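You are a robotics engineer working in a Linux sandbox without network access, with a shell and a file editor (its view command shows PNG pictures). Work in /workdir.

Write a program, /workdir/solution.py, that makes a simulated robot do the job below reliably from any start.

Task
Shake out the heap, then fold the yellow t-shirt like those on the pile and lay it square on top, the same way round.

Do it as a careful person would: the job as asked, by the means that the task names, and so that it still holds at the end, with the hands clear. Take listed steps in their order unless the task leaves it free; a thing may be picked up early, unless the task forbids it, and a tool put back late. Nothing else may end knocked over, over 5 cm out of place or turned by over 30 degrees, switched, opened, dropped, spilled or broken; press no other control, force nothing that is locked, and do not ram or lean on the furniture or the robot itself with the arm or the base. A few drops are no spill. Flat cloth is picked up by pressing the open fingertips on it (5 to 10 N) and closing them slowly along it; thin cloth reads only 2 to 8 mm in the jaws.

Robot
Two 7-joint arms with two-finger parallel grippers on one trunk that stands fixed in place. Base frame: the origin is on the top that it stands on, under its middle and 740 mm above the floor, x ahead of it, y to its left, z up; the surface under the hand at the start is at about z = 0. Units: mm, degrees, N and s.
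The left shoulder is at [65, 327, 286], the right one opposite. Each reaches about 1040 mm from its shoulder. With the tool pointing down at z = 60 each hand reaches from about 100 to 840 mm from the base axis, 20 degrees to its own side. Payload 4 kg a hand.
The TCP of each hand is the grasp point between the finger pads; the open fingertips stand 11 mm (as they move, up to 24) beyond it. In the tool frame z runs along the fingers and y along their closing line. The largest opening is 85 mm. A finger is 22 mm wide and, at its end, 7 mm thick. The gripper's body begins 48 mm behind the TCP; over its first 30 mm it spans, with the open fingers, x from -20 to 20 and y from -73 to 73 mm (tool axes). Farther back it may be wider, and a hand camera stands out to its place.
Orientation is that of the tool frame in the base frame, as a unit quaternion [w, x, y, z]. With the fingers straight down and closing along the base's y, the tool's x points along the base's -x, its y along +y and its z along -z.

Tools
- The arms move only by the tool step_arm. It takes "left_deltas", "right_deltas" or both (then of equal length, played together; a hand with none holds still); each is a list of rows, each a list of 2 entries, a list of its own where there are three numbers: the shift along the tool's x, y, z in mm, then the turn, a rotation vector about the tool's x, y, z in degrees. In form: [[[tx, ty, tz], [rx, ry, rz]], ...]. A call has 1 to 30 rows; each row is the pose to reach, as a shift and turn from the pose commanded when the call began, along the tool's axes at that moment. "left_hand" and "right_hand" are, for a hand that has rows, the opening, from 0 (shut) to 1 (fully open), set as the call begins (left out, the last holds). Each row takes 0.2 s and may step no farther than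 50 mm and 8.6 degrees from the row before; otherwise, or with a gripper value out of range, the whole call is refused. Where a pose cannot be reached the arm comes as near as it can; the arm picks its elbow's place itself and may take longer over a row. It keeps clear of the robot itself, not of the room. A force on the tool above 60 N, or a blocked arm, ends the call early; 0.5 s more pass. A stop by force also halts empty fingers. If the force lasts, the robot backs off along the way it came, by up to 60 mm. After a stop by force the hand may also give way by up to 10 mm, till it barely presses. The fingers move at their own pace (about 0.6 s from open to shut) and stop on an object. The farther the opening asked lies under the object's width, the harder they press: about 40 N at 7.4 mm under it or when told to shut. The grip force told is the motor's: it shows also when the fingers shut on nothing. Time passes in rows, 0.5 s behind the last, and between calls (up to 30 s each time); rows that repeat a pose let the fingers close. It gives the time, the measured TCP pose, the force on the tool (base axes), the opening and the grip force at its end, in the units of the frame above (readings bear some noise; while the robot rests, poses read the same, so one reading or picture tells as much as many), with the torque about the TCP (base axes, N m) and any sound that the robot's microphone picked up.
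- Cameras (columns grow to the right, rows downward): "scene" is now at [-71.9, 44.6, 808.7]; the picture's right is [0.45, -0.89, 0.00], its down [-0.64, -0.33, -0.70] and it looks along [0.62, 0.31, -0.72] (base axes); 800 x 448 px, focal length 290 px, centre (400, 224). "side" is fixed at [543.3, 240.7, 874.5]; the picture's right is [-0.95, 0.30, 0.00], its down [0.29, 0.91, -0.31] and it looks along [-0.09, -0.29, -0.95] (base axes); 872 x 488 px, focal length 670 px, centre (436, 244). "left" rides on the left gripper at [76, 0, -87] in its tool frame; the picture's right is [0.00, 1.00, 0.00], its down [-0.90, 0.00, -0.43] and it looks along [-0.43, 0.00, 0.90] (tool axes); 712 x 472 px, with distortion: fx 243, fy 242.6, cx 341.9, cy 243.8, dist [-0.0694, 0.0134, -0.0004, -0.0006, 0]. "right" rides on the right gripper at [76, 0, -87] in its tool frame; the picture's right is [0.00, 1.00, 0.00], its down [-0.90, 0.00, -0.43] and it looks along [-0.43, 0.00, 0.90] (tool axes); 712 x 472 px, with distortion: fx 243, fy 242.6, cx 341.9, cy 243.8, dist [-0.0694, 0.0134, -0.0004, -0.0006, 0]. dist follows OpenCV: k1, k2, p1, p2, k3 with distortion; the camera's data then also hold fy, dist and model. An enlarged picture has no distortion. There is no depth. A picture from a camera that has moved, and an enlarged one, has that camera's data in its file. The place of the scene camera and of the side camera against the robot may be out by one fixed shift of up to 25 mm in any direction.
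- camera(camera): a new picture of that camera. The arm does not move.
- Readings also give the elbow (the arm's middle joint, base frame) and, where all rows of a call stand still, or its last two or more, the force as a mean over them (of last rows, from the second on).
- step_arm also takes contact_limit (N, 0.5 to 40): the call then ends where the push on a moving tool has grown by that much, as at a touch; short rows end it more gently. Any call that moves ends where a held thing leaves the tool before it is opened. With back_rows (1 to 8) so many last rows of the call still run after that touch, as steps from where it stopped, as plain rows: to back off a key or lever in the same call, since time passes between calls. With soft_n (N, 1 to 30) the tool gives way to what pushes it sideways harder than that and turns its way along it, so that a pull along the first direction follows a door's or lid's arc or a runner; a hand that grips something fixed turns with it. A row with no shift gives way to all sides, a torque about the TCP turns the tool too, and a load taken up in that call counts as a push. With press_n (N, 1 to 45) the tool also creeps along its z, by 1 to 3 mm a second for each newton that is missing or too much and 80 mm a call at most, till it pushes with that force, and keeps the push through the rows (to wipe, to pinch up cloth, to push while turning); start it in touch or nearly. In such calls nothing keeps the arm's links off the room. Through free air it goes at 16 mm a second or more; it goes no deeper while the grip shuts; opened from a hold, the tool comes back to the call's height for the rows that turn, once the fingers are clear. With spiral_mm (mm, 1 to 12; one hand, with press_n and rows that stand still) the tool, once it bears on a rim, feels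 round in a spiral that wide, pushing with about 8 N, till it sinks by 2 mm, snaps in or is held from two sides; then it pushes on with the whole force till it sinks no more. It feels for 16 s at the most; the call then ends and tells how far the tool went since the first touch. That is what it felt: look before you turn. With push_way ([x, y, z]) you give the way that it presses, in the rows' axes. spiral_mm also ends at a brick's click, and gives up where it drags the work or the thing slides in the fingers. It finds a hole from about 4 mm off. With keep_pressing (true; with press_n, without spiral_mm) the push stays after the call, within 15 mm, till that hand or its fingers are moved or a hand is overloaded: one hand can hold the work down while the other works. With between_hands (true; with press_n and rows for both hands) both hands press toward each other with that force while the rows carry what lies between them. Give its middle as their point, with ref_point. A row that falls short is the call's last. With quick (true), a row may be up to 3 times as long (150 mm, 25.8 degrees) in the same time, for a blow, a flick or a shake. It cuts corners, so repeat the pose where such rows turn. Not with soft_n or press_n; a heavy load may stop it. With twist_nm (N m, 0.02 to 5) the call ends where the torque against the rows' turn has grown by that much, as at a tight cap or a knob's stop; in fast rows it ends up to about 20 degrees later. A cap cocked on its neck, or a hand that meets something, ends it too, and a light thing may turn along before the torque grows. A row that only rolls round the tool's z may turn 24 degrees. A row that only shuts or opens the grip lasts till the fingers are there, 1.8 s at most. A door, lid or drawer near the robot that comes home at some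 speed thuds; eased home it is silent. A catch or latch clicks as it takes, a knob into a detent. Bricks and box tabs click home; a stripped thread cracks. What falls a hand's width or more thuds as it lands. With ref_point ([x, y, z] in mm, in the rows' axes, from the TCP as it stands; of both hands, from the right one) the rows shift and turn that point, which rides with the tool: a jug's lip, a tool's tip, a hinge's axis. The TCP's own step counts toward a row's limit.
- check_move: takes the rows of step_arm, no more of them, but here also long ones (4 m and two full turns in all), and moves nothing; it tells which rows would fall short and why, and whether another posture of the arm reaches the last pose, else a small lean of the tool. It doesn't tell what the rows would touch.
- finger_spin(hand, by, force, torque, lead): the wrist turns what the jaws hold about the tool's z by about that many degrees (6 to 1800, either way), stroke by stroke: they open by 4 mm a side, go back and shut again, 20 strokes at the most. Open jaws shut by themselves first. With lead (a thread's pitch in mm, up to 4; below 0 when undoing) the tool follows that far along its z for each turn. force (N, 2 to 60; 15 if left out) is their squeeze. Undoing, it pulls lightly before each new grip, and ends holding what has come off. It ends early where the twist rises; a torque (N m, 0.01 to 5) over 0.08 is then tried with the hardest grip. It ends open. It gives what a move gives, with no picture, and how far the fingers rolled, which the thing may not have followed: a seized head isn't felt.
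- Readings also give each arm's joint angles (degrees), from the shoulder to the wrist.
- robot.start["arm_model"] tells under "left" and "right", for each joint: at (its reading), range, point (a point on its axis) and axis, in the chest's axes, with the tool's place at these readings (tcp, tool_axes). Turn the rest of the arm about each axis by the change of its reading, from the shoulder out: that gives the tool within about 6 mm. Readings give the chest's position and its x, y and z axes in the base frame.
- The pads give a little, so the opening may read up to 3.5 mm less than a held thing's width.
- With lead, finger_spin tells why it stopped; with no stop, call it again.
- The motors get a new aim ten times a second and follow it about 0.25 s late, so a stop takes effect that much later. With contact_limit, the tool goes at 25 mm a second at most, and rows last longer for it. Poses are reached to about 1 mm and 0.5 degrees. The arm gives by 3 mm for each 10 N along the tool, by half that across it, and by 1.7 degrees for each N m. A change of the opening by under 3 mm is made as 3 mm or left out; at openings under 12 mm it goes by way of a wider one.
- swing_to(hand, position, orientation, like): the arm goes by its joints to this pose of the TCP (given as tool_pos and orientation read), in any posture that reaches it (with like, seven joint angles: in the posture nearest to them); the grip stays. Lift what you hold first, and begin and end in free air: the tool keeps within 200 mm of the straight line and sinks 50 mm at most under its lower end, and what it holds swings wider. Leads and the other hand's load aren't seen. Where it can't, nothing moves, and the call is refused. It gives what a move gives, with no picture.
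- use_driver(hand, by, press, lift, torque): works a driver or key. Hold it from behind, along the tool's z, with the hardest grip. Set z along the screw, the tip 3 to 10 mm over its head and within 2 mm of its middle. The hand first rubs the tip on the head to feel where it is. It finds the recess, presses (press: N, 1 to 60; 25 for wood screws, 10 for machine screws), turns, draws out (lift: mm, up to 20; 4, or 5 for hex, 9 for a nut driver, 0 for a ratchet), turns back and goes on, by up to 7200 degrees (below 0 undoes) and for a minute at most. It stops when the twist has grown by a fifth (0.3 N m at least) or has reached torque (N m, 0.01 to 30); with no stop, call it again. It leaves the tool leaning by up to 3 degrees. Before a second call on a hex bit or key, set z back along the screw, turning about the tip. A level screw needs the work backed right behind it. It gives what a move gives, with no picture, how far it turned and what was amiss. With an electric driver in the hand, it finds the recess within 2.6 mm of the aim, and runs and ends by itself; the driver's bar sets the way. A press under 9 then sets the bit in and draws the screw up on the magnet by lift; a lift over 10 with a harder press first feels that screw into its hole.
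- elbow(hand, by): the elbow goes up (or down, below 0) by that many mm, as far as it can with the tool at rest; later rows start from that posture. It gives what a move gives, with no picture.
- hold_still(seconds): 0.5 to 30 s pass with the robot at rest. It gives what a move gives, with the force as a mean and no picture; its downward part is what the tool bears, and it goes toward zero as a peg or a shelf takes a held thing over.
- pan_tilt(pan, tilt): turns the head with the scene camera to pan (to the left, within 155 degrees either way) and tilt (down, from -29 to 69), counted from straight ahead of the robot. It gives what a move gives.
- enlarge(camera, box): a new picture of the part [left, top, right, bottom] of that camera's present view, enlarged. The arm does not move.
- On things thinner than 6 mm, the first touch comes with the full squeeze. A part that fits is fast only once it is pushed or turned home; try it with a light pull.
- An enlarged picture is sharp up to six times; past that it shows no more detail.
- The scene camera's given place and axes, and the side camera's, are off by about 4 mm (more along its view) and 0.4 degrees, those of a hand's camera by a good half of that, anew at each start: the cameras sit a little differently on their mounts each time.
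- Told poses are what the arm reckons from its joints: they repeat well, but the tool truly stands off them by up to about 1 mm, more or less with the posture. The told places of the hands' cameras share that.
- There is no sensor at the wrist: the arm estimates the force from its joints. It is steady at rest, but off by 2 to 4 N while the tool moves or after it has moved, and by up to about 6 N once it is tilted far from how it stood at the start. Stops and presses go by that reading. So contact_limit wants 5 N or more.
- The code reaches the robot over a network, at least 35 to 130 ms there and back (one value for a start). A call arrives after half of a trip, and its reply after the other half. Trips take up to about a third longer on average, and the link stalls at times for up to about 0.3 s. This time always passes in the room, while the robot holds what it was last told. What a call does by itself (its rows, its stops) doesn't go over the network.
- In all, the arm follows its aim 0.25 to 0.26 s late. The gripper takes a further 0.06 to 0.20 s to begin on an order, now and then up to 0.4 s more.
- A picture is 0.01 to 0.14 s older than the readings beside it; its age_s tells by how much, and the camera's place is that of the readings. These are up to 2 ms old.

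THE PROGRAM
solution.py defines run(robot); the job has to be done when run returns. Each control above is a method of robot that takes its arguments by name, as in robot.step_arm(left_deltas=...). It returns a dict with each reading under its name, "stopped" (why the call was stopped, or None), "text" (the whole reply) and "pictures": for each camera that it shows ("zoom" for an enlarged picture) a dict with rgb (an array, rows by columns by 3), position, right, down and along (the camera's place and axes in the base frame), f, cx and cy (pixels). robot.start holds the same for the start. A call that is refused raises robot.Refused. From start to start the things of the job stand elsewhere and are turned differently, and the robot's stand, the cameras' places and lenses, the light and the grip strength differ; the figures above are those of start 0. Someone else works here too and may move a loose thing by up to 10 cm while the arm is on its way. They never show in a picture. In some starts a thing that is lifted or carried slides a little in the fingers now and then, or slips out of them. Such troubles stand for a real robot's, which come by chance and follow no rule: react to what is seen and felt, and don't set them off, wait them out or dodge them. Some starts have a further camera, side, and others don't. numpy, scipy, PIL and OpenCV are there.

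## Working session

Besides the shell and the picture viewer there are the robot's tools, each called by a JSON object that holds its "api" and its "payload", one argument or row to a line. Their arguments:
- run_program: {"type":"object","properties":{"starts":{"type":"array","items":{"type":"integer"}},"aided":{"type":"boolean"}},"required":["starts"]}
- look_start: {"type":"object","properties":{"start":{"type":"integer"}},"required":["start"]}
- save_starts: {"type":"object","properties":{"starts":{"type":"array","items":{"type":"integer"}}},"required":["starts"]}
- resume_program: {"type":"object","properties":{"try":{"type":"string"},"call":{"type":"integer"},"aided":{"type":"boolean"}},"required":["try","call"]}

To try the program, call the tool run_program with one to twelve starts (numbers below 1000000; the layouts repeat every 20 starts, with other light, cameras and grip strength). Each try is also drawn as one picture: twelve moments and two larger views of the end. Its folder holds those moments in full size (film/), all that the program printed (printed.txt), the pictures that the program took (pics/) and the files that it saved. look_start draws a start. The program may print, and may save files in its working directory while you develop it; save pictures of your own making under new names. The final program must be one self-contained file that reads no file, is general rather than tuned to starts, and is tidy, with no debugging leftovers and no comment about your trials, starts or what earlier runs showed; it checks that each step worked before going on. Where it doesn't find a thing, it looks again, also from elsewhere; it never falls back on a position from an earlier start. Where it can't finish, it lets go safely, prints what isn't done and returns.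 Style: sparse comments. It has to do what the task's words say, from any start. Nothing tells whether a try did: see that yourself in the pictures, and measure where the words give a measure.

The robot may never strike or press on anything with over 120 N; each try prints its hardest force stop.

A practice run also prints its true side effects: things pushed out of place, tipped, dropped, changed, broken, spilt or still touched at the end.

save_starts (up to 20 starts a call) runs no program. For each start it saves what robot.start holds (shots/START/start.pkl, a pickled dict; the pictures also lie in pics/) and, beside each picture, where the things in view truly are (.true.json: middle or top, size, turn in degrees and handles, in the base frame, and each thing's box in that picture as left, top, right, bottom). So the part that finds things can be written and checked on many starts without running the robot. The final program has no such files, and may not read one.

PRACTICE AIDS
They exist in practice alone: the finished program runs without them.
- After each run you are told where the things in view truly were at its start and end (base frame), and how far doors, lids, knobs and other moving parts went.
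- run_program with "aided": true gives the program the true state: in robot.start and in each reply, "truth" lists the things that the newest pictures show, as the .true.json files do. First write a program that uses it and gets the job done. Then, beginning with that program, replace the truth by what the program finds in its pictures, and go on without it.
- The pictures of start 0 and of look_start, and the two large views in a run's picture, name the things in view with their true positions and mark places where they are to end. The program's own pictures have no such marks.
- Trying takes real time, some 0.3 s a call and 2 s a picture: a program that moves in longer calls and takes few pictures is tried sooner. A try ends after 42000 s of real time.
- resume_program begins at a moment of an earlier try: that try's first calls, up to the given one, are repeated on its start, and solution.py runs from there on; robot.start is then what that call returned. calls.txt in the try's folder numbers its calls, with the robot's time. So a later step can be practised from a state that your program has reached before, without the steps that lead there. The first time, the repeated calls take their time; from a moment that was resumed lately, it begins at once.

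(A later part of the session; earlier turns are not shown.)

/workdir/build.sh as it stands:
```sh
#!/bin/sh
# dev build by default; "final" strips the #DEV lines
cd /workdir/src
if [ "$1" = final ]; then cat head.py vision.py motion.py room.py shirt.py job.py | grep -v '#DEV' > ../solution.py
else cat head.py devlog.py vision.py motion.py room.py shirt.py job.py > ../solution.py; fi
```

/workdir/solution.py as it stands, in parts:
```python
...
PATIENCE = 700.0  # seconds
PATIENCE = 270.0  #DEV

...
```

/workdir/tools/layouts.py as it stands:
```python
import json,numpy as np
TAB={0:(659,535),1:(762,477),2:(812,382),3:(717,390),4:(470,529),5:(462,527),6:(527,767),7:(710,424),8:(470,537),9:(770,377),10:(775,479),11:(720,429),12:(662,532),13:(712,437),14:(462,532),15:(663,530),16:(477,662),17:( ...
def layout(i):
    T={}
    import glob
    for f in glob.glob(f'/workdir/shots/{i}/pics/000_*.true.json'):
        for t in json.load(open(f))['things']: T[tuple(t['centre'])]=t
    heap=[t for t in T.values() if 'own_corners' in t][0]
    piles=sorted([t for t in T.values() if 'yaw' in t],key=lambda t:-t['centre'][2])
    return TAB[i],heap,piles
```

```bash
cd /workdir && cat src/vision.py src/shirt.py
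```

```text
# ---------------------------------------------------------------- pictures

def project(pic, pts):
    d = np.asarray(pts, float) - pic['position']
    z = d @ pic['along']
    x, y = d @ pic['right'] / np.maximum(z, 1), d @ pic['down'] / np.maximum(z, 1)
    ok = z > 10
    if pic.get('dist') is not None:
        k1, k2, p1, p2, k3 = pic['dist']
        r = np.minimum(x * x + y * y, 5)
        ok &= r < 5
        s = 1 + r * (k1 + r * (k2 + r * k3))
        x, y = x * s + 2 * p1 * x * y + p2 * (r + 2 * x * x), y * s + p1 * (r + 2 * y * y) + 2 * p2 * x * y
    u, v = pic['cx'] + pic['f'] * x, pic['cy'] + pic.get('fy', pic['f']) * y
    return np.where(ok, u, -1e4), np.where(ok, v, -1e4)


def sample(pic, pts, image=None):
    """The picture's values at these places, and whether each is in view."""
    image = pic['rgb'] if image is None else image
    u, v = project(pic, pts)
    seen = (u > 1) & (v > 1) & (u < image.shape[1] - 1) & (v < image.shape[0] - 1)
    u, v = (np.clip(c - .5, -9, 9999).astype(np.float32) for c in (u, v))
    return cv2.remap(image, u, v, cv2.INTER_LINEAR, borderMode=cv2.BORDER_REPLICATE), seen


class Grid:
    """A level raster: columns along the heading, rows along the heading plus 90 degrees."""

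    def __init__(self, centre, half, res, heading=0.0):
        self.centre, self.res = np.array(centre[:2], float), res
        self.axes = np.array([way(heading), way(heading + 90)])
        self.n = int(half / res)
        k = np.arange(-self.n, self.n + 1)
        self.xy = self.place(np.stack(np.meshgrid(k, k), -1) + self.n)

    def place(self, cell):
        return self.centre + (np.asarray(cell, float) - self.n) * self.res @ self.axes

    def cell(self, xy):
        return (np.asarray(xy, float)[..., :2] - self.centre) @ self.axes.T / self.res + self.n

    def at(self, z):
        return np.dstack([self.xy, np.broadcast_to(z, self.xy.shape[:2])])

    def fill(self, polygon):
        mask = np.zeros(self.xy.shape[:2], np.uint8)
        return cv2.fillPoly(mask, [np.round(self.cell(polygon) * 8).astype(np.int32)], 1, shift=3) > 0


def disc(radius):
    n = 2 * int(round(radius)) + 1
    return cv2.getStructuringElement(cv2.MORPH_ELLIPSE, (n, n))


def morph(mask, op, radius):
    return cv2.morphologyEx(mask.astype(np.uint8), op, disc(radius)) > 0


def hsv(rgb):
    return np.moveaxis(cv2.cvtColor(rgb.astype(np.float32) / 255, cv2.COLOR_RGB2HSV), -1, 0)


def yellow(rgb):
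    hue, saturation, value = hsv(rgb)
    return (hue > 27) & (hue < 64) & (saturation > .4) & (value > .12)


def on_hand(pic):
    return pic.get('dist') is not None


def own_gripper(pic):
    """Pixels of a hand camera's picture that its gripper covers."""
    rows, cols = pic['rgb'].shape[:2]
    if not on_hand(pic):
        return np.zeros((rows, cols), bool)
    x, y = np.meshgrid((np.arange(cols) - pic['cx']) / pic['f'], (np.arange(rows) - pic['cy']) / pic['f'])
    fingers = (np.abs(x) > .28 - .25 * (y - .1)) & (np.abs(x) < .52 + 1.6 * (y - .1)) & (y > .08)
    return fingers | (y > .55)


def look_down(pic, grid, z):
    """The picture laid on a level at height z, and where it shows that level."""
    rgb, seen = sample(pic, grid.at(z))
    hidden, _ = sample(pic, grid.at(z), own_gripper(pic).astype(np.uint8))
    return rgb, seen & (hidden == 0)


def find_table(pics):
    """The table's outline, as the outward normals of its four edges and their offsets."""
    grid = Grid((250, 0), 900, 4)
    near = norm(grid.xy - (220, 0)) < 220
    votes, slopes = [], []
    for pic in pics:
        rgb, seen = look_down(pic, grid, 0)
        seen &= ~morph(yellow(rgb), cv2.MORPH_DILATE, 4) & (norm(grid.xy - pic['position'][:2]) < 1.6 * pic['position'][2])
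        if (near & seen).sum() < 300:
            continue
        log = np.log(pic['rgb'].astype(np.float32) + 10)
        grey = log.mean(2)
        grain = cv2.medianBlur(np.abs(cv2.GaussianBlur(grey, (0, 0), .7) - cv2.GaussianBlur(grey, (0, 0), 2)), 5)
        tone = np.dstack([cv2.GaussianBlur(log - grey[..., None], (0, 0), 1.2), grey * .1, np.minimum(grain, .02) * 3])
        tone = np.dstack([sample(pic, grid.at(0), tone[..., i].copy())[0] for i in range(5)])
        apart = norm(tone - np.median(tone[near & seen], axis=0))
        votes.append(np.where(seen, np.clip(2 - apart / .03, 0, 1), np.nan))
        if on_hand(pic):
            slopes.append((seen, np.gradient(ndi.gaussian_filter(tone[..., :4], (1, 1, 0)), axis=(1, 0))))
    known = np.isfinite(votes).any(0)
    places, top = grid.xy[known], np.nanmean(np.array(votes)[:, known], 0) - .6

    def outline(heading):
        normals = np.array([way(heading + 90 * k) for k in range(4)])
        reach = places[::3] @ normals.T
        offsets, total = np.full(4, 200.0), 0
        for k in list(range(4)) * 3:
            within = np.delete(reach < offsets, k, 1).all(1)
            gain = np.cumsum(np.bincount(((reach[within, k] + 2000) / 4).astype(int), top[::3][within], 1000))
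            offsets[k], total = (550 + gain[550:].argmax() + 1) * 4 - 2000, gain[550:].max()
        return total, heading, offsets

    def first_edge(heading, offsets, k):
        """The innermost straight step in tone that the hands' pictures share."""
        normals = np.array([way(heading + 90 * i) for i in range(4)])
        reach = grid.xy @ normals.T
        within = np.delete(reach < offsets - 20, k, 2).all(2) & (reach[..., k] > 200)
        steps = []
        for seen, (dx, dy) in slopes:
            line = (reach[within & seen, k] / 3).astype(int)
            slope = (dx * normals[k, 0] + dy * normals[k, 1])[within & seen]
            count = np.bincount(line, minlength=600)
            steps.append(np.where(count > 25, norm(np.stack([np.bincount(line, s, 600) for s in slope.T], 1)) / (count + 1), np.nan))
        shared = np.isfinite(steps).sum(0) > 1
        step = np.zeros(600)
        step[shared] = np.exp(np.nanmean(np.log(np.array(steps)[:, shared] + 1e-4), 0))
        step[int(offsets[k] / 3) + 12:] = 0
        if step.max() < .003:
            return 0, offsets[k]
        first = np.argmax(step > max(.003, .5 * step.max()))
        return step.max(), (first + step[first:first + 6].argmax() + .5) * 3

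    _, heading, offsets = max((outline(a) for a in np.arange(0, 90, 3.0)), key=lambda o: o[0])
    edges = {turn: np.array([first_edge(turn, offsets, k) for k in range(4)]) for turn in heading + np.arange(-3, 3.1, 1)}
    heading = max(edges, key=lambda turn: edges[turn][:, 0].sum())
    return np.array([way(heading + 90 * k) for k in range(4)]), edges[heading][:, 1]


# ---------------------------------------------------------------- the shirt

# The flat shirt: x from its middle line, y from the hem to the collar.
HALF = np.array([(176, 0), (178, 291), (222, 276), (275, 371), (150, 438), (66, 468), (52, 479)], float)
OUTLINE = np.vstack([HALF, (0, 467), HALF[::-1] * [-1, 1]])
BODY, MIDDLE = 176.0, 238.0  # half the width, and where it is folded in half
PRINT = vec(0, 300)
HEM, SLEEVE, SHOULDER = vec(155, 21), vec(245, 361), vec(135, 421)
# Where the shirt can be held, and how much less well than at a sleeve's tip.
HOLDS = (SLEEVE, 0), (HEM, 2), (vec(195, 390), 4), (SHOULDER, 8)
WAIST = np.array([(140, MIDDLE + 1), (-140, MIDDLE + 1)])
OPENING = 38.0  # of the jaws, for a pinch
PLEAT = OPENING / 2  # cloth that a pinch takes up on either side
SIDE_CREASE = 112.0  # from the shirt's middle line
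SHEET = Grid((0, MIDDLE), 440, 3)

Hold = collections.namedtuple('Hold', 'point place inward flat flaw hand', defaults=[True, 0, None])


class Lost(Exception):
    pass


class Shape:
    """An outline that can be matched to the cloth's rim."""

    def __init__(self, polygon):
        inside = SHEET.fill(polygon)
        self.field = SHEET.res * (ndi.distance_transform_edt(~inside) - ndi.distance_transform_edt(inside))
        self.field -= np.sign(self.field) * SHEET.res / 2
        self.edge = SHEET.xy[inside & (self.field > -2)]
        self.core = SHEET.xy[::3, ::3][self.field[::3, ::3] < -12]

    def outside(self, xy):
        return ndi.map_coordinates(self.field, SHEET.cell(np.atleast_2d(xy)).T[::-1], order=1, mode='nearest')

    def match(self, rim, guess):
        pivot = guess.local(rim.mean(0))

        def frame(p):
            x, y = -guess.sense * across(way(p[2])), way(p[2])
            return Frame(p[:2] - pivot[0] * x - pivot[1] * y, x, y)

        best = vec(rim.mean(0), bearing(guess.y))
        for scale in (15, 5):
            best = optimize.least_squares(lambda p: self.outside(frame(p).local(rim)), best, loss='cauchy', f_scale=scale, max_nfev=25).x
        return frame(best)


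FLAT = Shape(OUTLINE)


class Sight:
    """The hands' pictures merged into one view of the cloth from above, at height z."""

    def __init__(self, pics, room, centre, z, half=440):
        self.grid = grid = Grid(centre, half, 2.5)
        slant, cloth, self.ink, self.rough = np.full(grid.xy.shape[:2], np.inf), False, 0, 0
        for pic in pics:
            eye = vec(pic['position'])
            rgb, seen = look_down(pic, grid, z)
            angle = norm(grid.xy - eye[:2]) / eye[2]
            take = seen & (angle < slant) & (room.pile.sight_gap(eye, grid.xy, z) > 12)
            found = solid(yellow(rgb), 1)
            slant, cloth = np.where(take, angle, slant), np.where(take, found, cloth)
            self.ink = np.where(take, ink(rgb, found, grid.res), self.ink)
            shade = np.log(rgb[..., 0].astype(np.float32) + 5)
            self.rough = np.where(take, cv2.GaussianBlur(shade, (0, 0), 4) - cv2.GaussianBlur(shade, (0, 0), 1), self.rough)
        self.known = np.isfinite(slant) & (room.inside(grid.xy) > 0)
        parts, _ = ndi.label(morph(cloth & self.known, cv2.MORPH_OPEN, 2))
        areas = np.bincount(parts.ravel()) * grid.res ** 2
        areas[0] = 0
        self.cloth = cloth & self.known & morph(areas[parts] > max(1200, areas.max() / 8), cv2.MORPH_DILATE, 4)
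        self.bare = self.known & ~self.cloth
        rim = self.cloth & morph(self.bare, cv2.MORPH_DILATE, 1)
        self.points, self.rim = grid.xy[self.cloth], grid.xy[rim]
        self.from_rim = ndi.distance_transform_edt(~rim) * grid.res

    def read(self, image, xy):
        column, row = np.moveaxis(self.grid.cell(xy), -1, 0)
        return ndi.map_coordinates(image.astype(np.float32), np.atleast_1d(row, column), order=0)

    def traced(self, line, slack=9):
        """The share of these places that the cloth's rim runs along."""
        return np.mean((self.read(self.from_rim, line) < slack) & (self.read(self.known, line) > 0))

    def crossed(self, line, slack=14):
        """The share of these places that are in view but far from the cloth's rim."""
        return np.mean((self.read(self.from_rim, line) > slack) & (self.read(self.known, line) > 0))

    def end(self, tip):
        """Where to pinch an end of the cloth, the direction inward, and how blunt or hidden that end is."""
        near = self.points[norm(self.points - tip) < 45]
        inward = unit(near.mean(0) - tip)
        hidden = 1 - self.read(self.bare, tip - inward * 10)[0]
        return tip + inward * 20, inward, len(near) * self.grid.res ** 2 / 300 + 30 * hidden

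    def print_near(self, xy):
        """The middle of the print, if it shows near this place."""
        weights = self.ink[self.cloth] * (norm(self.points - xy) < 110)
        log('   ink', round(weights.sum() * 6.25))  #DEV
        return weights @ self.points / weights.sum() if weights.sum() * self.grid.res ** 2 > 200 else None


def hanging(left, right):
    """The shirt's frame as it hangs from these two points: y toward the left hand, x down its longer flap."""
    middle, line = (left + right) / 2, unit(left - right)
    depths = (OUTLINE - middle) @ across(line)
    return Frame(middle, across(line) * (1 if depths.max() > -depths.min() - 4 * np.sign(across(line)[1]) else -1), line)


def mirrored(hung, point):
    return hung.place(hung.local(point) * [-1, 1])


def single(hung, point):
    """Whether this point lies on the longer flap, clear of the other one."""
    return hung.local(point)[0] > 45 and FLAT.outside(mirrored(hung, point))[0] > 15


def doubled(hung):
    """The share of the shirt that is in the shorter flap."""
    return np.mean(hung.local(FLAT.core)[:, 0] < -15)


class Shirt:
    """Explains a sight as the shirt, doubled over between two grips. Its frame places the flap that trails farther."""

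    def __init__(self, sight, lay, span):
        self.sight, self.lay = sight, lay
        raster = Grid((220, 0), 390, 6)
        places = lay.place(raster.xy)
        cloth = sight.read(sight.cloth, places) > 0
        weight = sight.read(sight.known, places) * np.clip((raster.xy[..., 0] + 30) / 110, .2, 1)

        def overlap(grips, shift):
            moved, flaps = Frame(shift[:2], way(shift[2]), way(shift[2] + 90)), hanging(*grips).local(OUTLINE)
            model = raster.fill(moved.place(flaps)) | raster.fill(moved.place(flaps * [-1, 1]))
            model &= raster.xy[..., 0] > min(shift[0], -10) - 10
            return weight[model & cloth].sum() / (weight[model | cloth].sum() + 1)

        def refine(grips):
            shift, best = start, overlap(grips, start)
            for step in (16, 16, 16, 8, 8, 4):
                for change in np.vstack([np.eye(3), -np.eye(3)]) * [step, step, step / 4]:
                    score = overlap(grips, shift + change)
                    if score > best:
                        shift, best = shift + change, score
            return best, grips, shift

        ring = cv2.findContours((FLAT.field < -18).astype(np.uint8), cv2.RETR_EXTERNAL, cv2.CHAIN_APPROX_NONE)[0][0]
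        ring, start = SHEET.place(ring[::8, 0]), vec(-20, 0, 0)
        pairs = [(a, b) for a in ring[ring[:, 0] >= 0] for b in ring if abs(norm(a - b) - np.clip(span, 150, 520)) < 50]
        pairs = sorted(pairs, key=lambda grips: -overlap(grips, start))[:16]
        self.fit, self.grips, shift = max(map(refine, pairs), key=lambda r: r[0])
        self.hung = hanging(*self.grips)
        origin, x, y = lay.place(Frame(shift[:2], way(shift[2]), way(shift[2] + 90)).place(self.hung.local(np.eye(3)[:, 1:])))
        self.frame = Frame(origin, x - origin, y - origin)
        rim = sight.rim[lay.local(sight.rim)[:, 0] > 40][::3]
        if len(rim) > 30:
            self.frame = FLAT.match(rim, self.frame)

    def edge_near(self, point, radius=50):
        return self.frame.place(FLAT.edge[norm(FLAT.edge - point) < radius])

    def face_up(self, if_covered):
        """Whether the longer flap lies face up."""
        on_flap = self.hung.local(PRINT)[0] > 0
        if self.sight.print_near(self.frame.place(PRINT if on_flap else mirrored(self.hung, PRINT))) is not None:
            return on_flap
        return if_covered and not single(self.hung, PRINT) if on_flap else True

    def holds(self, held):
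        """Where the shirt can be taken: parts that lie flat and clear, and the two ends that it was laid by."""
        found = []
        for point, flaw in [(p * [side, 1], flaw) for p, flaw in HOLDS for side in (1, -1)]:
            edge = self.edge_near(point)
            if single(self.hung, point) and self.sight.traced(edge) > .45 + self.sight.crossed(edge):
                found.append(Hold(point, self.frame.place(point), unit((vec(0, MIDDLE) - point) @ self.frame.axes), True, flaw))
        points = self.sight.points[self.lay.local(self.sight.points)[:, 0] < 70]
        for hand, grip, sign in zip(HANDS, self.grips, (1, -1)):
            corner, flaw = min(HOLDS[:2], key=lambda hold: norm(hold[0] - np.abs(grip)))
            corner = corner * [np.sign(grip[0]), 1]
            if hand in held:
                found.append(Hold(grip, held[hand], None, False, flaw + norm(corner - grip) / 20, hand))
            elif norm(corner - grip) < 70 and len(points):
                spot, inward, blunt = self.sight.end(points[np.argmax(points @ (sign * self.lay.y - .3 * self.lay.x))])
                if blunt < 10:
                    found.append(Hold(corner, spot, inward, False, flaw + 2))
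        return found

    def waist_lies_clear(self):
        sight, core = self.sight, FLAT.core[self.hung.local(FLAT.core)[:, 0] > 45]
        bare = sight.read(sight.bare, self.frame.place(core))
        waist = (np.abs(core[:, 1] - MIDDLE + 40) < 90) & (np.abs(core[:, 0]) < BODY - 15)
        seams = [self.edge_near(vec(side * BODY, MIDDLE - 80), 80) for side in (1, -1)]
        ends = max(sight.traced(self.edge_near(vec(0, y), 150)) for y in (0, 2 * MIDDLE))
        log('   waist', [bool(single(self.hung, w)) for w in WAIST], np.round([doubled(self.hung), bare.mean(), bare[waist].mean(), *map(sight.traced, seams), *map(sight.crossed, seams), ends], 2).tolist())  #DEV
        return (all(single(self.hung, w) for w in WAIST) and bare.mean() < .14 and bare[waist].mean() < .02 and ends > .25
                and max(map(sight.traced, seams)) > .6 and max(map(sight.crossed, seams)) < .35)


class Halved:
    """The shirt as it lies folded in half: its frame has y from the crease, through the print, to the collar."""

    def __init__(self, sight, lay):
        self.sight, self.frame = sight, None
        x, y = lay.local(sight.rim).T
        x, y = (c[(np.abs(x + PLEAT) < 60) & (np.abs(y) < 125)] for c in (x, y))
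        self.mark = sight.print_near(lay(PRINT[1] - MIDDLE - PLEAT, 0))
        if self.mark is not None and len(x) > 40:
            slope, offset = stats.siegelslopes(x, y)
            up = unit(lay.x - slope * lay.y)
            self.frame = Frame(self.mark - up * ((self.mark - lay(offset, 0)) @ up), -across(up), up)
            local = self.frame.local(sight.points)
            self.length = np.percentile(local[np.abs(local[:, 0]) < SIDE_CREASE, 1], 99.7)

    def edge(self, y, half):
        return self.frame.place(np.linspace((-half, y), (half, y), 60))

    def neat(self):
        sight, frame = self.sight, self.frame
        if frame is None:
            return False
        x, y = frame.local(sight.points).T
        sides = np.abs(np.percentile(x[np.abs(y - 20) < 15], [1, 99]))
        plain = (np.abs(x) < SIDE_CREASE - 8) & (y > 12) & (y < 200) & (np.hypot(x, y - MIDDLE) > 82) & ((np.abs(x) > 70) | (y > 128))
        wrinkled = np.mean(sight.rough[sight.cloth][plain] > .03)
        crease, hem = sight.traced(self.edge(0, SIDE_CREASE + 15)), sight.traced(self.edge(self.length - 10, SIDE_CREASE), 16)
        log('   halved', frame.origin, round(bearing(frame.y)), 'length', round(self.length), 'mark', frame.local(self.mark)[1].round(), 'sides', sides, np.round([crease, hem, wrinkled, np.percentile(sight.rough[sight.cloth][plain], 98)], 3).tolist())  #DEV
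        return (abs(self.length - MIDDLE - 4) < 17 and abs(frame.local(self.mark)[1] + MIDDLE - PRINT[1]) < 13
                and sides.min() > SIDE_CREASE + 22 and crease > .8 and hem > .6 and wrinkled < .05)
```

```bash
cd /workdir; ls tools runs; wc -l tools/*
```

```text
runs:
002_start0
003_start0
003_start15
003_start4
003_start8
004_start0
004_start1
004_start10
004_start11
004_start12
004_start13
004_start15
004_start18
004_start2
004_start3
004_start7
004_start9
005_start0
005_start1
005_start2
005_start3
005_start4
005_start5
005_start6
005_start7
005_start8
005_start9
006_start14
006_start16
006_start18
006_start19
006_start26
006_start36
007_start0
007_start12
007_start18
007_start2
007_start4
007_start7
008_start0
009_start0
010_start0
011_start100
011_start101
011_start103
011_start105
011_start106
011_start109

tools:
brief.sh
crop.py
drift.py
env.py
fits.py
geo.py
layouts.py
lays.py
mock.py
plans.py
reach.py
sheet.py
sim.py
simx.py
t_lay.py
t_mock.py
t_pile.py
t_table.py
tables.pkl
tails.py
tops.py
    2 tools/brief.sh
    9 tools/crop.py
   13 tools/drift.py
    8 tools/env.py
   21 tools/fits.py
   20 tools/geo.py
   10 tools/layouts.py
   23 tools/lays.py
   68 tools/mock.py
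   46 tools/plans.py
   22 tools/reach.py
   15 tools/sheet.py
  150 tools/sim.py
   12 tools/simx.py
    6 tools/t_lay.py
   13 tools/t_mock.py
    9 tools/t_pile.py
    7 tools/t_table.py
    1 tools/tables.pkl
   25 tools/tails.py
   31 tools/tops.py
  511 total
```

```bash
cd /workdir && ./build.sh && cat tools/sim.py && (time python tools/sim.py 0 > /tmp/s0.txt 2>&1 &  python tools/sim.py 5 > /tmp/s5.txt 2>&1; wait); tail -5 /tmp/s0.txt /tmp/s5.txt; grep -v '^  #' /tmp/m0/log.txt | cut -c1-220
```

```text
"Kinematic robot + crude cloth + renderer: for logic and reach tests only."
import sys,numpy as np,cv2; sys.path[:0]=['/workdir','/workdir/tools']
import solution as S
from mock import Mock,Refused,Rot
from layouts import layout
class Sim(Mock):
    def __init__(s,i,slips=()):
        super().__init__(i%20); s.rng=np.random.default_rng(i); s.slips=list(slips); s.start.pop('truth')
        (a,b),heap,piles=layout(i%20); m=i%20 in(6,16)
        s.N=np.array([S.way(45+90*k) for k in range(4)]); s.o=S.vec(a,900 if m else 800-b,800-a if m else 900,b)
        p=piles[0]; s.pile=S.Pile(*p['centre'][:2],p['yaw']+90,202,230,36)
        r=17.2; gx,gy=np.meshgrid(np.arange(-16,16),np.arange(0,28)); cells=[(x,y) for x,y in zip(gx.ravel(),gy.ravel()) if cv2.pointPolygonTest(S.OUTLINE.astype(np.float32),(float((x+.5)*r),float((y+.5)*r)),False)>0]
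        idx={}; s.Q=np.array([[idx.setdefault((x+i_,y+j),len(idx)) for i_,j in((0,0),(1,0),(1,1),(0,1))] for x,y in cells])
        s.M=np.array(list(idx),float)*r
        E={tuple(sorted((q[i_],q[j]))) for q in s.Q for i_,j in((0,1),(1,2),(2,3),(3,0),(0,2),(1,3))}; s.E=np.array(list(E)); s.L=S.norm(s.M[s.E[:,0]]-s.M[s.E[:,1]])
        s.deg=np.bincount(s.E.ravel())[:,None]; c=s.M[s.Q].mean(1); s.ink=(np.abs(c[:,0])<45)&(c[:,1]>240)&(c[:,1]<335)&(np.arange(len(c))%2==0)
        ang=s.rng.uniform(0,6.3); R=np.array([[np.cos(ang),np.sin(ang)],[-np.sin(ang),np.cos(ang)]]); P=(s.M-s.rng.uniform((-100,120),(100,350)))@R
        tri=lambda v,w:np.abs((v+w)%(4*w)-2*w)-w
        s.X=np.c_[tri(P,72)+heap['centre'][:2],np.full(len(P),2.)]; s.V=np.zeros_like(s.X); s.stamp=s.rng.random(len(P))*.01; s.held={}; s.heap=True; s.film=[]; s.cheat=True; s.hung=False; s.pending=None
        s.base={c:s.start['pictures'][c] for c in('scene','left','right')}; s.rays={}
    def support(s,X): return np.where((s.o-X[:,:2]@s.N.T).min(1)>0,np.where((s.pile.distance(X[:,:2])<0),36,0),-740)+2.
    def tipframe(s,h):
        p,R,_,_=s.A[h].fk(s.q[h]); return p+R[:,2]*24,R
    def cloth(s,T,prev):
        if s.heap and not s.held: return
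        n=max(1,int(T*40)); dt=T/n; now={h:s.tipframe(h) for h in s.held}; a,b=s.E.T; N=len(s.X)
        for k in range(1,n+1):
            X0=s.X; s.V*=.88; s.V[:,2]-=9810*dt; X=X0+s.V*dt+np.c_[np.zeros((N,2)),s.rng.random(N)*.3]
            sup=s.support(X0); sup=np.where((X0[:,2]<-12),-738,sup)
            pins={h:(lambda f:f(prev.get(h,now[h]))*(1-k/n)+f(now[h])*k/n)(lambda t:t[0]+s.held[h][1]@t[1].T) for h in s.held}
            for it in range(10):
                for h,(ids,off,d,near) in s.held.items():
                    v=X-pins[h][near]; l=S.norm(v)+1e-9; X-=v*np.maximum(1-d*1.01/l,0)[:,None]; X[ids]=pins[h]
                v=X[b]-X[a]; l=S.norm(v)+1e-9; c=v*((1-s.L/l)*np.where(l>s.L,1,.35))[:,None]
                X+=np.stack([np.bincount(a,c[:,j],N)-np.bincount(b,c[:,j],N) for j in range(3)],1)/s.deg*1.3
                low=X[:,2]<sup; X[:,2]=np.maximum(X[:,2],sup)
            con=X[:,2]<sup+1.5; dx=X[:,:2]-X0[:,:2]; l=S.norm(dx)+1e-9; X[con,:2]-=(dx*np.minimum(1,3/l)[:,None])[con]
            for h,(ids,off,d,near) in s.held.items():
                v=X-pins[h][near]; l=S.norm(v)+1e-9; X-=v*np.maximum(1-d*1.01/l,0)[:,None]; X[ids]=pins[h]
            s.V=(X-X0)/dt; s.V[con,:2]*=.3; s.X=X; s.stamp[X[:,2]>sup+7]=s.t+dt*k
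    def close(s,h,w):
        t,R=s.tipframe(h); loc=(s.X-t)@R
        ids=np.flatnonzero((np.abs(loc[:,0])<13)&(np.abs(loc[:,1])<w/2+2)&(loc[:,2]<(70 if s.heap else 16))&(loc[:,2]>-30))
        if not len(ids): s.w[h]=0.; return
        if s.heap: ids=ids[np.argsort(-s.stamp[ids])[:1]]; s.heap=False
        off=np.c_[loc[ids,0],loc[ids,1]*.1,-np.maximum(w/2-np.abs(loc[ids,1]),0)]
        D=S.norm(s.M[:,None]-s.M[ids]); s.held[h]=(ids,off,D.min(1),D.argmin(1)); s.w[h]=4.
        if len(s.held)==2:
            hs=list(s.held); m=[s.M[s.held[h][0]].mean(0) for h in hs]; t=[s.tipframe(h)[0] for h in hs]
            s.side0=np.sign(((s.M-m[0])@S.across(S.unit(m[1]-m[0])))@((s.X-t[0])@np.cross(S.unit(t[1]-t[0]),S.UP)))
        S.log('      mock grip',h,s.M[ids].mean(0),len(ids))
    def ideal(s,laid=False):
        hs=list(s.held); m=[s.M[s.held[h][0]].mean(0) for h in hs]; t=[s.tipframe(h)[0] for h in hs]; d=s.M-m[0]
        if len(hs)==1:
            r=S.norm(d); th=np.arctan2(d[:,1],d[:,0]); s.X=t[0]+np.c_[.15*r*np.cos(5*th),.15*r*np.sin(3*th),-.97*r]
        else:
            u=S.unit(m[1]-m[0]); a=d@u; b=d@S.across(u); U=S.unit(t[1]-t[0]); n=np.cross(U,S.UP)
            s.hung=not laid; s.stamp[:]=s.t; t0=(t[0]+t[1])/2-U*S.norm(m[1]-m[0])/2
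            if laid:
                tr=np.sign((s.X-t0).mean(0)@n); bb=b*np.sign(b.mean()); bb=np.where(bb.min()>-75,bb-19,np.abs(bb)-19); s.X=t0+a[:,None]*U+bb[:,None]*n*tr; s.X[:,2]=s.support(s.X).clip(0); s.pending=s.X.copy(); s.stamp+=.001*np.sign(b)*s.side0*tr
            else: s.X=t0+a[:,None]*U-np.abs(b)[:,None]*S.UP+np.sign(b)[:,None]*n*3
        s.X[:,2]=np.maximum(s.X[:,2],2); s.V[:]=0
    def taut(s):
        if len(s.held)<2: return -1e9
        return S.norm(s.tipframe('left')[0]-s.tipframe('right')[0])-s.held['left'][2][s.held['right'][0]].min()
    def step_arm(s,**kw):
        hs=[h for h in s.A if h+'_deltas' in kw]; n=len(kw[hs[0]+'_deltas']); assert 1<=n<=30
        k=3 if kw.get('quick') else 1; txt=''; stop=None
        assert not(kw.get('quick') and ('press_n' in kw or 'contact_limit' in kw))
        base={h:s.A[h].fk(s.q[h])[:2] for h in hs}; prev={h:(np.zeros(3),Rot.identity()) for h in hs}; shut=[]
        for h in s.A:
            if h+'_hand' in kw:
                assert h in hs and 0<=kw[h+'_hand']<=1
                if kw[h+'_hand']==0: shut.append(h)
                else: s.w[h]=85*kw[h+'_hand']; s.held.pop(h,None)
        if 'contact_limit' in kw and len(s.held)==2 and s.cheat:
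            s.cheat=False; sg=s.rng.choice([-1,1]); P=[(sg*250,361),(-sg*160,17) if s.rng.random()<.75 else (-sg*250,361)]; s.rng.shuffle(P)
            for h,x in zip(list(s.held),P):
                ids=np.array([S.norm(s.M-x).argmin()]); D=S.norm(s.M[:,None]-s.M[ids]); s.held[h]=(ids,np.zeros((1,3)),D.min(1),D.argmin(1))
        for h in shut:
            if h not in s.held: s.close(h,s.w[h])
        for i in range(n):
            dt=.2; was={h:s.tipframe(h) for h in s.held}
            for h in hs:
                t,r=kw[h+'_deltas'][i]; t=np.array(t); r=Rot.from_rotvec(r,degrees=True); d=np.linalg.norm(t-prev[h][0])
                if d>50*k or np.degrees((prev[h][1].inv()*r).magnitude())>8.6*k: raise Refused(f'row {i} {d} {np.degrees((prev[h][1].inv()*r).magnitude())}')
                if 'contact_limit' in kw: dt=max(dt,d/25)
                prev[h]=(t,r); p,R=base[h]; q0=s.q[h].copy(); q=q0.copy(); q[2]*=.8
                q,e=s.A[h].ik(p+R@t,Rot.from_matrix(R)*r,q); dt=max(dt,np.degrees(np.abs(q-q0)).max()/60); s.q[h]=q
                if e>3: txt+=f'\n{h} short row {i} by {e:.0f} q {np.degrees(q).round()}'
                tip=s.tipframe(h)[0]
                if s.pile.distance(tip[:2])<14 and tip[2]<40 or tip[2]<-6: txt+=f'\n{h} HITS at {tip}'
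            s.cloth(min(dt,.3),was); s.t+=dt
            if any(s.tipframe(h)[0][2]>25 for h in s.held): s.pending=None
            d,m=s.sep()
            if (d<0 or m<0) and 'close' not in txt: txt+=f'\nrow {i} close: arms {d:.0f} mast {m:.0f}'
            if 'contact_limit' in kw and s.taut()>-22: stop='touch'; s.ideal(); break
            if s.taut()>90: txt+=f'\nTORN {s.taut():.0f}'; s.held.pop('left'); s.w['left']=0.
            if s.slips and s.t>s.slips[0] and s.held: s.slips.pop(0); h=s.rng.choice(list(s.held)); s.held.pop(h); s.w[h]=0.; stop='left the tool'; break
        if len(s.held)==1 and s.tipframe(next(iter(s.held)))[0][2]>380: s.ideal(); s.cheat=True
        if len(s.held)==2 and kw.get('quick') and not s.hung and min(s.tipframe(h)[0][2] for h in s.held)>230 and S.norm((s.tipframe('left')[0]-s.tipframe('right')[0]))>230 and not s.cheat: s.hung=True
        if len(s.held)==2 and s.hung and max(s.tipframe(h)[0][2] for h in s.held)<15: s.ideal(True)
        felt=None
        if 'press_n' in kw and len(hs)==1 and not s.held and s.w[hs[0]]==0 and s.pile.distance(s.tipframe(hs[0])[0][:2])<0:
            felt=h=hs[0]; p,R=s.A[h].fk(s.q[h])[:2]; s.q[h],_=s.A[h].ik(S.vec(p[:2],65),Rot.from_matrix(R),s.q[h])
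        if txt: s.bad.append((round(s.t),txt))
        s.cloth(.5,{}); s.t+=.5; L=s.read(txt); L['stopped']=stop
        if felt: L[felt+'_ft_force']=[0,0,4.5]
        return L
    def check_move(s,**kw):
        q0=dict(s.q); base={h:s.A[h].fk(s.q[h])[:2] for h in s.A}; bad=False
        for i in range(len(kw['left_deltas'])):
            for h in s.A:
                t,r=kw[h+'_deltas'][i]; p,R=base[h]; q=s.q[h].copy(); q[2]*=.8
                s.q[h],e=s.A[h].ik(p+R@t,Rot.from_matrix(R)*Rot.from_rotvec(r,degrees=True),q); bad|=e>3
            bad|=min(s.sep())<0
        s.q=q0; return {'text':'short' if bad else 'every row is in reach'}
    def render(s,pic,cam):
        H,W=pic['rgb'].shape[:2]
        if cam not in s.rays:
            uv=np.stack(np.meshgrid(np.arange(W)+.5,np.arange(H)+.5),-1).reshape(-1,1,2).astype(np.float32)
            K=np.array([[pic['f'],0,pic['cx']],[0,pic.get('fy',pic['f']),pic['cy']],[0,0,1]]); s.rays[cam]=cv2.undistortPoints(uv,K,np.array([0]*5 if pic.get('dist') is None else pic['dist'],float)).reshape(H,W,2)
        r=s.rays[cam]; C=np.array(pic['position']); D=r[...,:1]*pic['right']+r[...,1:]*pic['down']+pic['along']; at=lambda z:C[:2]+D[...,:2]*((z-C[2])/np.minimum(D[...,2:],-1e-3))
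        im=np.where(((s.o-at(0)@s.N.T).min(-1)>0)[...,None],[200,203,200],s.rng.normal(0,12,(H,W,1))+[150,125,130]).clip(0,255).astype(np.uint8)
        for z in(8,22,36): im[s.pile.distance(at(z))<0]=(235,175,40)
        l=s.pile.frame.local(at(36)); im[(S.norm(l-(0,-50))<32)&(np.sin(l[...,0]/3)>0)]=(150,140,100)
        u,v=S.project(pic,s.X); P=s.X[s.Q]; nrm=np.cross(P[:,2]-P[:,0],P[:,3]-P[:,1]); front=((C-P[:,0])*nrm).sum(1)>0
        for j in np.argsort(np.maximum(P[:,:,2].mean(1)-s.support(P[:,0])-7,0)*1e3+s.stamp[s.Q].max(1)):
            q=s.Q[j]
            if u[q].min()<-2000 or P[j,0,2]<-100: continue
            cv2.fillConvexPoly(im,(np.c_[u[q]-.5,v[q]-.5]*8).astype(np.int32),(130,130,110) if front[j] and s.ink[j] else (240,180,42) if front[j] else (232,172,40),8,3)
        im[S.own_gripper(pic)]=30; return cv2.GaussianBlur(im,(0,0),.7)
    def camera(s,camera):
        pic=dict(s.base[camera])
        if s.pending is not None: s.X=s.pending; s.pending=None
        for k in('position','right','down','along'): pic[k]=np.array(pic[k],float)
        if camera!='scene':
            p,R,_,_=s.A[camera].fk(s.q[camera]); pic.update(position=p+R@[76,0,-87],right=R@[0,1,0],down=R@[-.903,0,-.43],along=R@[-.43,0,.903])
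        pic['rgb']=s.render(pic,camera)
        if camera!='right':
            top=dict(position=S.vec(380,100,1500),right=S.vec(0,-1,0),down=S.vec(-1,0,0),along=S.vec(0,0,-1),f=380,cx=150,cy=130,rgb=np.zeros((260,300,3),np.uint8)); s.film.append((round(s.t),s.render(top,'top')[...,::-1]))
        return {'pictures':{camera:pic},'text':''}
if __name__=='__main__':
    import os,traceback; from sheet import sheet
    for a in sys.argv[1:]:
        i,*slips=map(int,a.split(',')); os.makedirs(f'/tmp/m{i}',exist_ok=True); os.chdir(f'/tmp/m{i}'); S.LOGFILE=None; S.DUMPS[0]=0; S.SNAP=False; m=Sim(i,slips)
        try: S.run(m)
        except Exception: traceback.print_exc(limit=-4)
        cv2.imwrite('film.png',sheet([f for _,f in m.film],6,300,[t for t,_ in m.film])); l=m.pile.frame.local(m.X[:,:2])
        print(i,'t',round(m.t),'box',l.min(0),l.max(0),'neck',l[S.norm(m.M-(0,450)).argmin()],[x.strip() for x in open('log.txt') if 'LOST' in x],str(m.bad)[:400],flush=True)
pile [329. 371.] 149 [201. 229.] 36.0 table [662. 266. 548. 536.] 45.0
felt [329. 371.  41.] [0. 0. 4.]
      mock grip right [17. 17.] 1
   sight 1 [431. -13.]
      mock grip left [139. 421.] 13
   sight 2 [417. -63.]
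      mock grip right [-150.   13.] 4
plan ends 0.7 [ 270. -110.] 25 1.0
span 502
   sight 3 [415. -42.]
   ink 4829
shirt fit 0.96 [219. 379.] [-159.   19.] up True [-245.  361.] [-195.  390.] [135. 421.] [-135.  421.] [219. 379.]left
   waist [False, False] [0.32, 0.0, 0.0, 0.0, 1.0, 0.11, 0.0, 0.97]
   pairs 3.4[219. 379.][-245.  361.]1 7.2[219. 379.][-195.  390.]1 11.5[135. 421.][-245.  361.]1 12.9[219. 379.][-135.  421.]1 23.3[219. 379.][-245.  361.]0
      mock grip right [241. 361.] 3
span 473
   sight 4 [449.  60.]
   ink 4755
shirt fit 0.96 [240. 346.] [-243.  352.] up True [155.  21.] [-155.   21.] [245. 361.]e
   waist [False, True] [0.21, 0.0, 0.0, 1.0, 0.45, 0.0, 0.0, 1.0]
   pairs 5.1[155.  21.][-155.   21.]1 22.0[245. 361.][155.  21.]1 28.8[155.  21.][-155.   21.]0 46.7[245. 361.][155.  21.]0 111.5[155.  21.][245. 361.]1
      mock grip left [-155.   26.] 2
      mock grip right [163.  26.] 4
span 310
   sight 5 [468.  10.]
   ink 4753
shirt fit 0.96 [153.  19.] [-159.   19.] up True [245. 361.] [195. 390.] [135. 421.] [155.  21.]e [-155.   21.]e
   waist [True, True] [0.0, 0.0, 0.0, 1.0, 1.0, 0.0, 0.0, 1.0]
   halve 0.0 4.5 6.8
      mock grip left [-138.  241.] 3
      mock grip right [138. 241.] 3
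span 280
pile now [329. 371.] 149.0 [201. 229.] 36.0
   sight 6 [392.  21.]
   ink 3051
   halved [350. -88.] 63 length 239 mark 55.0 sides [222. 160.] [1.0, 1.0, 0.0, -0.0]
   stack 4.3/1/63 6.4/-1/63 6.4/-1/-117 8.2/1/-117 10.3/1/63 12.4/-1/63 12.4/-1/-117 14.2/1/-117
      mock grip left [129. 241.] 4
      mock grip right [120. 241.] 6
LOST the cloth could not be pinched
real	0m29.516s
user	0m28.439s
sys	0m0.525s
tail: option used in invalid context -- 5
```

```bash
cd /workdir && cat /tmp/s0.txt /tmp/s5.txt | cut -c1-400; tail -32 /tmp/m0/log.txt | cut -c1-200;  grep -v '^  #' /tmp/m5/log.txt | cut -c1-220
```

```text
Not done: the shirt is not on the table
0 t 192 box [-108. -120.] [101.  91.] neck [-29.  79.] ['LOST the cloth could not be pinched'] []
Not done: the shirt is not folded and stacked
5 t 297 box [-317. -516.] [115. -64.] neck [  69. -268.] [] []
  #132 t=169.3 take_off_pile/pinch 1 L[341. 392.  81.] F[0. 0. 0.] w46.0 q[-13.  22.  -1. 134.   0.  25.   3.]  
  #133 t=170.2 take_off_pile/pinch 2 L[341. 392.  81.] F[0. 0. 0.] w46.0 q[-13.  22.  -1. 133.   0.  25.   4.]  
  #134 t=171.3 take_off_pile/pinch 3 L[341. 392.  65.] F[0. 0. 4.] w0.0 q[-13.  25.  -0. 134.   0.  21.   4.]  
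  #135 t=172.0 take_off_pile/pinch 1 L[341. 392.  71.] F[0. 0. 0.] w0.0 q[-13.  24.  -0. 134.   0.  22.   4.]  
  #136 t=172.9 take_off_pile/pinch 2 L[341. 392. 121.] F[0. 0. 0.] w0.0 q[-13.  16.  -0. 131.   0.  34.   4.]  
  #137 t=173.6 take_off_pile/pinch 1 L[354. 412. 165.] F[0. 0. 0.] w46.0 q[-16.  12.  -0. 124.   0.  45.   7.]  
  #138 t=174.5 take_off_pile/pinch 2 L[354. 412.  90.] F[0. 0. 0.] w46.0 q[-16.  22.   0. 130.   0.  28.   7.]  
  #139 t=175.3 take_off_pile/pinch 1 L[354. 412.  81.] F[0. 0. 0.] w46.0 q[-16.  23.   0. 130.   0.  26.   7.]  
  #140 t=176.2 take_off_pile/pinch 2 L[354. 412.  81.] F[0. 0. 0.] w46.0 q[-16.  23.   0. 130.   0.  26.   7.]  
  #141 t=177.3 take_off_pile/pinch 3 L[353. 412.  65.] F[0. 0. 4.] w0.0 q[-16.  26.   0. 132.  -0.  23.   7.]  
  #142 t=178.0 take_off_pile/pinch 1 L[353. 412.  71.] F[0. 0. 0.] w0.0 q[-16.  25.   0. 131.  -0.  24.   7.]  
  #143 t=178.9 take_off_pile/pinch 2 L[353. 412. 121.] F[0. 0. 0.] w0.0 q[-16.  17.  -0. 128.   0.  35.   7.]  
LOST the cloth could not be pinched
  #144 t=180.0 work/recover 3 L[353. 412. 304.] F[0. 0. 0.] w0.0 q[-16.   1.   0. 107.   0.  73.   7.]  
  #145 t=180.7 work/recover 1 R[ 320. -480.  404.] F[0. 0. 0.] w85.0 q[-1. -3. 27. 91.  1. 91. -2.]  
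  #146 t=182.0 search/view 4 L[418. 194. 424.] F[0. 0. 0.] w85.0 q[  7.   6. -16.  80.   2.  89.  -2.] R[ 418. -194.  424.] F[0. 0. 0.] w85.0 q[18.  5. -3. 80.  0. 89. -0.]  
  #147 camera left
  #148 camera right
  #149 t=183.5 search/view 4 L[418. 475. 424.] F[0. 0. 0.] w85.0 q[-15.   5.   8.  80.  -1.  89.   1.] R[436. 109. 424.] F[0. 0. 0.] w85.0 q[ 46.  37. -11.  33.   7. 104.  -3.]  
  #150 camera left
  #151 camera right
  #152 t=185.7 search/view 7 L[ 364. -154.  424.] F[0. 0. 0.] w85.0 q[ 51.  36. -21.  36.  14. 103.  -6.] R[ 344. -514.  424.] F[0. 0. 0.] w85.0 q[-5. -2. 28. 87.  1. 89. -1.]  
  #153 camera left
  #154 camera right
  #155 t=187.4 search/view 5 L[615. 187. 424.] F[0. 0. 0.] w85.0 q[ 14.  35.  -2.  36.   1. 103.  -0.] R[ 615. -187.  424.] F[0. 0. 0.] w85.0 q[ 14.  35.  -0.  36.   0. 103.   0.]  
  #156 camera left
  #157 camera right
  #158 t=188.9 search/view 4 L[244. 175. 424.] F[0. 0. 0.] w85.0 q[ 25.  -8. -12.  92.  -2.  98.   3.] R[ 244. -175.  424.] F[0. 0. 0.] w85.0 q[ 27.  -8. -10.  92.  -1.  98.   3.]  
  #159 camera left
  #160 camera right
  #161 t=190.6 withdraw 6 L[320. 480. 404.] F[0. 0. 0.] w85.0 q[-4. -3. 24. 91.  1. 91. -1.]  
  #162 t=192.3 withdraw 6 R[ 320. -480.  404.] F[0. 0. 0.] w85.0 q[-3. -3. 25. 91.  1. 91. -1.]  
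pile [219. 154.] 129 [201. 229.] 36.0 table [464. 274. 552. 526.] 45.0
felt [219. 154.  41.] [0. 0. 4.]
      mock grip right [-69. 275.] 1
   sight 1 [463. -41.]
      mock grip left [204. 172.] 9
   sight 2 [ 352. -181.]
      mock grip right [-258.  353.] 4
plan ends 4.7 [ 250. -140.] 20 1.0
span 502
   sight 3 [400. -85.]
   ink 2224
shirt fit 0.76 [81. 19.] [-243.  352.] up True
   pairs
      mock grip right [254. 361.] 8
   sight 4 [434.  -3.]
      mock grip left [-183.  101.] 9
plan ends 6.6 [ 240. -200.] 15 1.0
span 476
   sight 5 [ 395. -159.]
   ink 1506
shirt fit 0.7 [225. 322.] [-243.  352.] up True
   pairs
      mock grip right [-254.  359.] 8
   sight 6 [434.  -3.]
      mock grip left [158.  14.] 5
plan ends 6.6 [ 240. -200.] 15 1.0
span 502
   sight 7 [ 395. -159.]
   ink 2855
shirt fit 0.71 [105.  19.] [-237.  370.] up True
   pairs
      mock grip right [256. 357.] 8
   sight 8 [434.  -3.]
      mock grip left [-158.   14.] 5
plan ends 6.6 [ 240. -200.] 15 1.0
span 474
   sight 9 [ 395. -159.]
   ink 0
shirt fit 0.69 [225. 322.] [-243.  352.] up False
   pairs
      mock grip right [248. 366.] 7
   sight 10 [434.  -3.]
      mock grip left [-158.   14.] 5
plan ends 6.6 [ 240. -200.] 15 1.0
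span 502
   sight 11 [ 395. -159.]
   ink 0
shirt fit 0.72 [225. 322.] [-159.   19.] up False
   pairs
      mock grip right [-155.   17.] 8
   sight 12 [434.  -3.]
      mock grip left [244. 378.] 5
plan ends 6.6 [ 240. -200.] 15 1.0
span 502
   sight 13 [ 395. -159.]
   ink 0
```

```bash
cd /workdir && ./build.sh && sed -i 's/^PATIENCE = 270.0  #DEV/PATIENCE = 0.0  #DEV/' solution.py && grep -n PATIENCE solution.py
```

```text
816:PATIENCE = 700.0  # seconds
817:PATIENCE = 0.0  #DEV
1348:        while self.arms.now['time'] < PATIENCE:
1354:                while state is not None and self.arms.now['time'] < PATIENCE:
```

{"api": "run_program", "payload": {
  "starts": [120,124,129,136],
  "aided": true
}}

```text
start 120: the program ran to its end; ended at 31 s after 17 calls; force stops 0; side effects: none; picture: runs/012_start120/film.png
truly, at the start (base frame, mm): yellow t-shirt middle [623.0, 85.0, 35.0], its own corners (two of the hem, then the upper outer ends) [[676.0, 146.0, 2.0], [643.0, 75.0, 1.0], [535.0, 133.0, 1.0], [718.0, 88.0, 3.0]], the middle of its top edge [525.0, 44.0, 2.0], 18% lying open; folded yellow t-shirt middle [329.0, 371.0, 31.0], turned 59.0 degrees; folded yellow t-shirt middle [322.0, 368.0, 10.0], turned 57.0 degrees
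truly, at the end (base frame, mm): yellow t-shirt middle [623.0, 85.0, 35.0], its own corners (two of the hem, then the upper outer ends) [[676.0, 146.0, 2.0], [643.0, 75.0, 1.0], [535.0, 133.0, 1.0], [718.0, 88.0, 3.0]], the middle of its top edge [525.0, 44.0, 2.0], 18% lying open; folded yellow t-shirt middle [329.0, 371.0, 31.0], turned 59.0 degrees; folded yellow t-shirt middle [322.0, 368.0, 10.0], turned 57.0 degrees
Not done: the shirt is not folded and stacked

start 124: the program ran to its end; ended at 33 s after 17 calls; force stops 0; side effects: none; picture: runs/012_start124/film.png
truly, at the start (base frame, mm): yellow t-shirt middle [469.0, -51.0, 35.0], its own corners (two of the hem, then the upper outer ends) [[503.0, 22.0, 2.0], [491.0, -56.0, 1.0], [371.0, -30.0, 1.0], [559.0, -22.0, 3.0]], the middle of its top edge [386.0, -118.0, 2.0], 18% lying open; folded yellow t-shirt middle [188.0, 134.0, 31.0], turned 18.0 degrees; folded yellow t-shirt middle [183.0, 131.0, 10.0], turned 16.0 degrees
truly, at the end (base frame, mm): yellow t-shirt middle [469.0, -51.0, 35.0], its own corners (two of the hem, then the upper outer ends) [[503.0, 22.0, 2.0], [491.0, -56.0, 1.0], [371.0, -30.0, 1.0], [559.0, -22.0, 3.0]], the middle of its top edge [386.0, -118.0, 2.0], 18% lying open
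Not done: the shirt is not folded and stacked

start 129: the program ran to its end; ended at 32 s after 17 calls; force stops 0; side effects: none; picture: runs/012_start129/film.png
truly, at the start (base frame, mm): yellow t-shirt middle [518.0, 326.0, 35.0], its own corners (two of the hem, then the upper outer ends) [[581.0, 378.0, 2.0], [537.0, 313.0, 1.0], [440.0, 389.0, 1.0], [612.0, 314.0, 3.0]], the middle of its top edge [415.0, 303.0, 2.0], 17% lying open; folded yellow t-shirt middle [315.0, 524.0, 31.0], turned 40.0 degrees; folded yellow t-shirt middle [317.0, 527.0, 10.0], turned 39.0 degrees
truly, at the end (base frame, mm): yellow t-shirt middle [518.0, 326.0, 35.0], its own corners (two of the hem, then the upper outer ends) [[581.0, 378.0, 2.0], [537.0, 313.0, 1.0], [440.0, 389.0, 1.0], [612.0, 314.0, 3.0]], the middle of its top edge [415.0, 303.0, 2.0], 17% lying open; folded yellow t-shirt middle [315.0, 524.0, 31.0], turned 40.0 degrees; folded yellow t-shirt middle [317.0, 527.0, 10.0], turned 39.0 degrees
Not done: the shirt is not folded and stacked

start 136: the program ran to its end; ended at 32 s after 17 calls; force stops 0; side effects: none; picture: runs/012_start136/film.png
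truly, at the start (base frame, mm): yellow t-shirt middle [229.0, -511.0, 35.0], its own corners (two of the hem, then the upper outer ends) [[296.0, -556.0, 2.0], [221.0, -533.0, 1.0], [264.0, -418.0, 1.0], [244.0, -605.0, 3.0]], the middle of its top edge [175.0, -419.0, 2.0], 17% lying open; folded yellow t-shirt middle [447.0, -184.0, 31.0], turned -42.0 degrees; folded yellow t-shirt middle [447.0, -179.0, 10.0], turned -43.0 degrees
truly, at the end (base frame, mm): yellow t-shirt middle [229.0, -511.0, 35.0], its own corners (two of the hem, then the upper outer ends) [[296.0, -556.0, 2.0], [221.0, -533.0, 1.0], [264.0, -418.0, 1.0], [244.0, -605.0, 3.0]], the middle of its top edge [175.0, -419.0, 2.0], 17% lying open
Not done: the shirt is not folded and stacked
```

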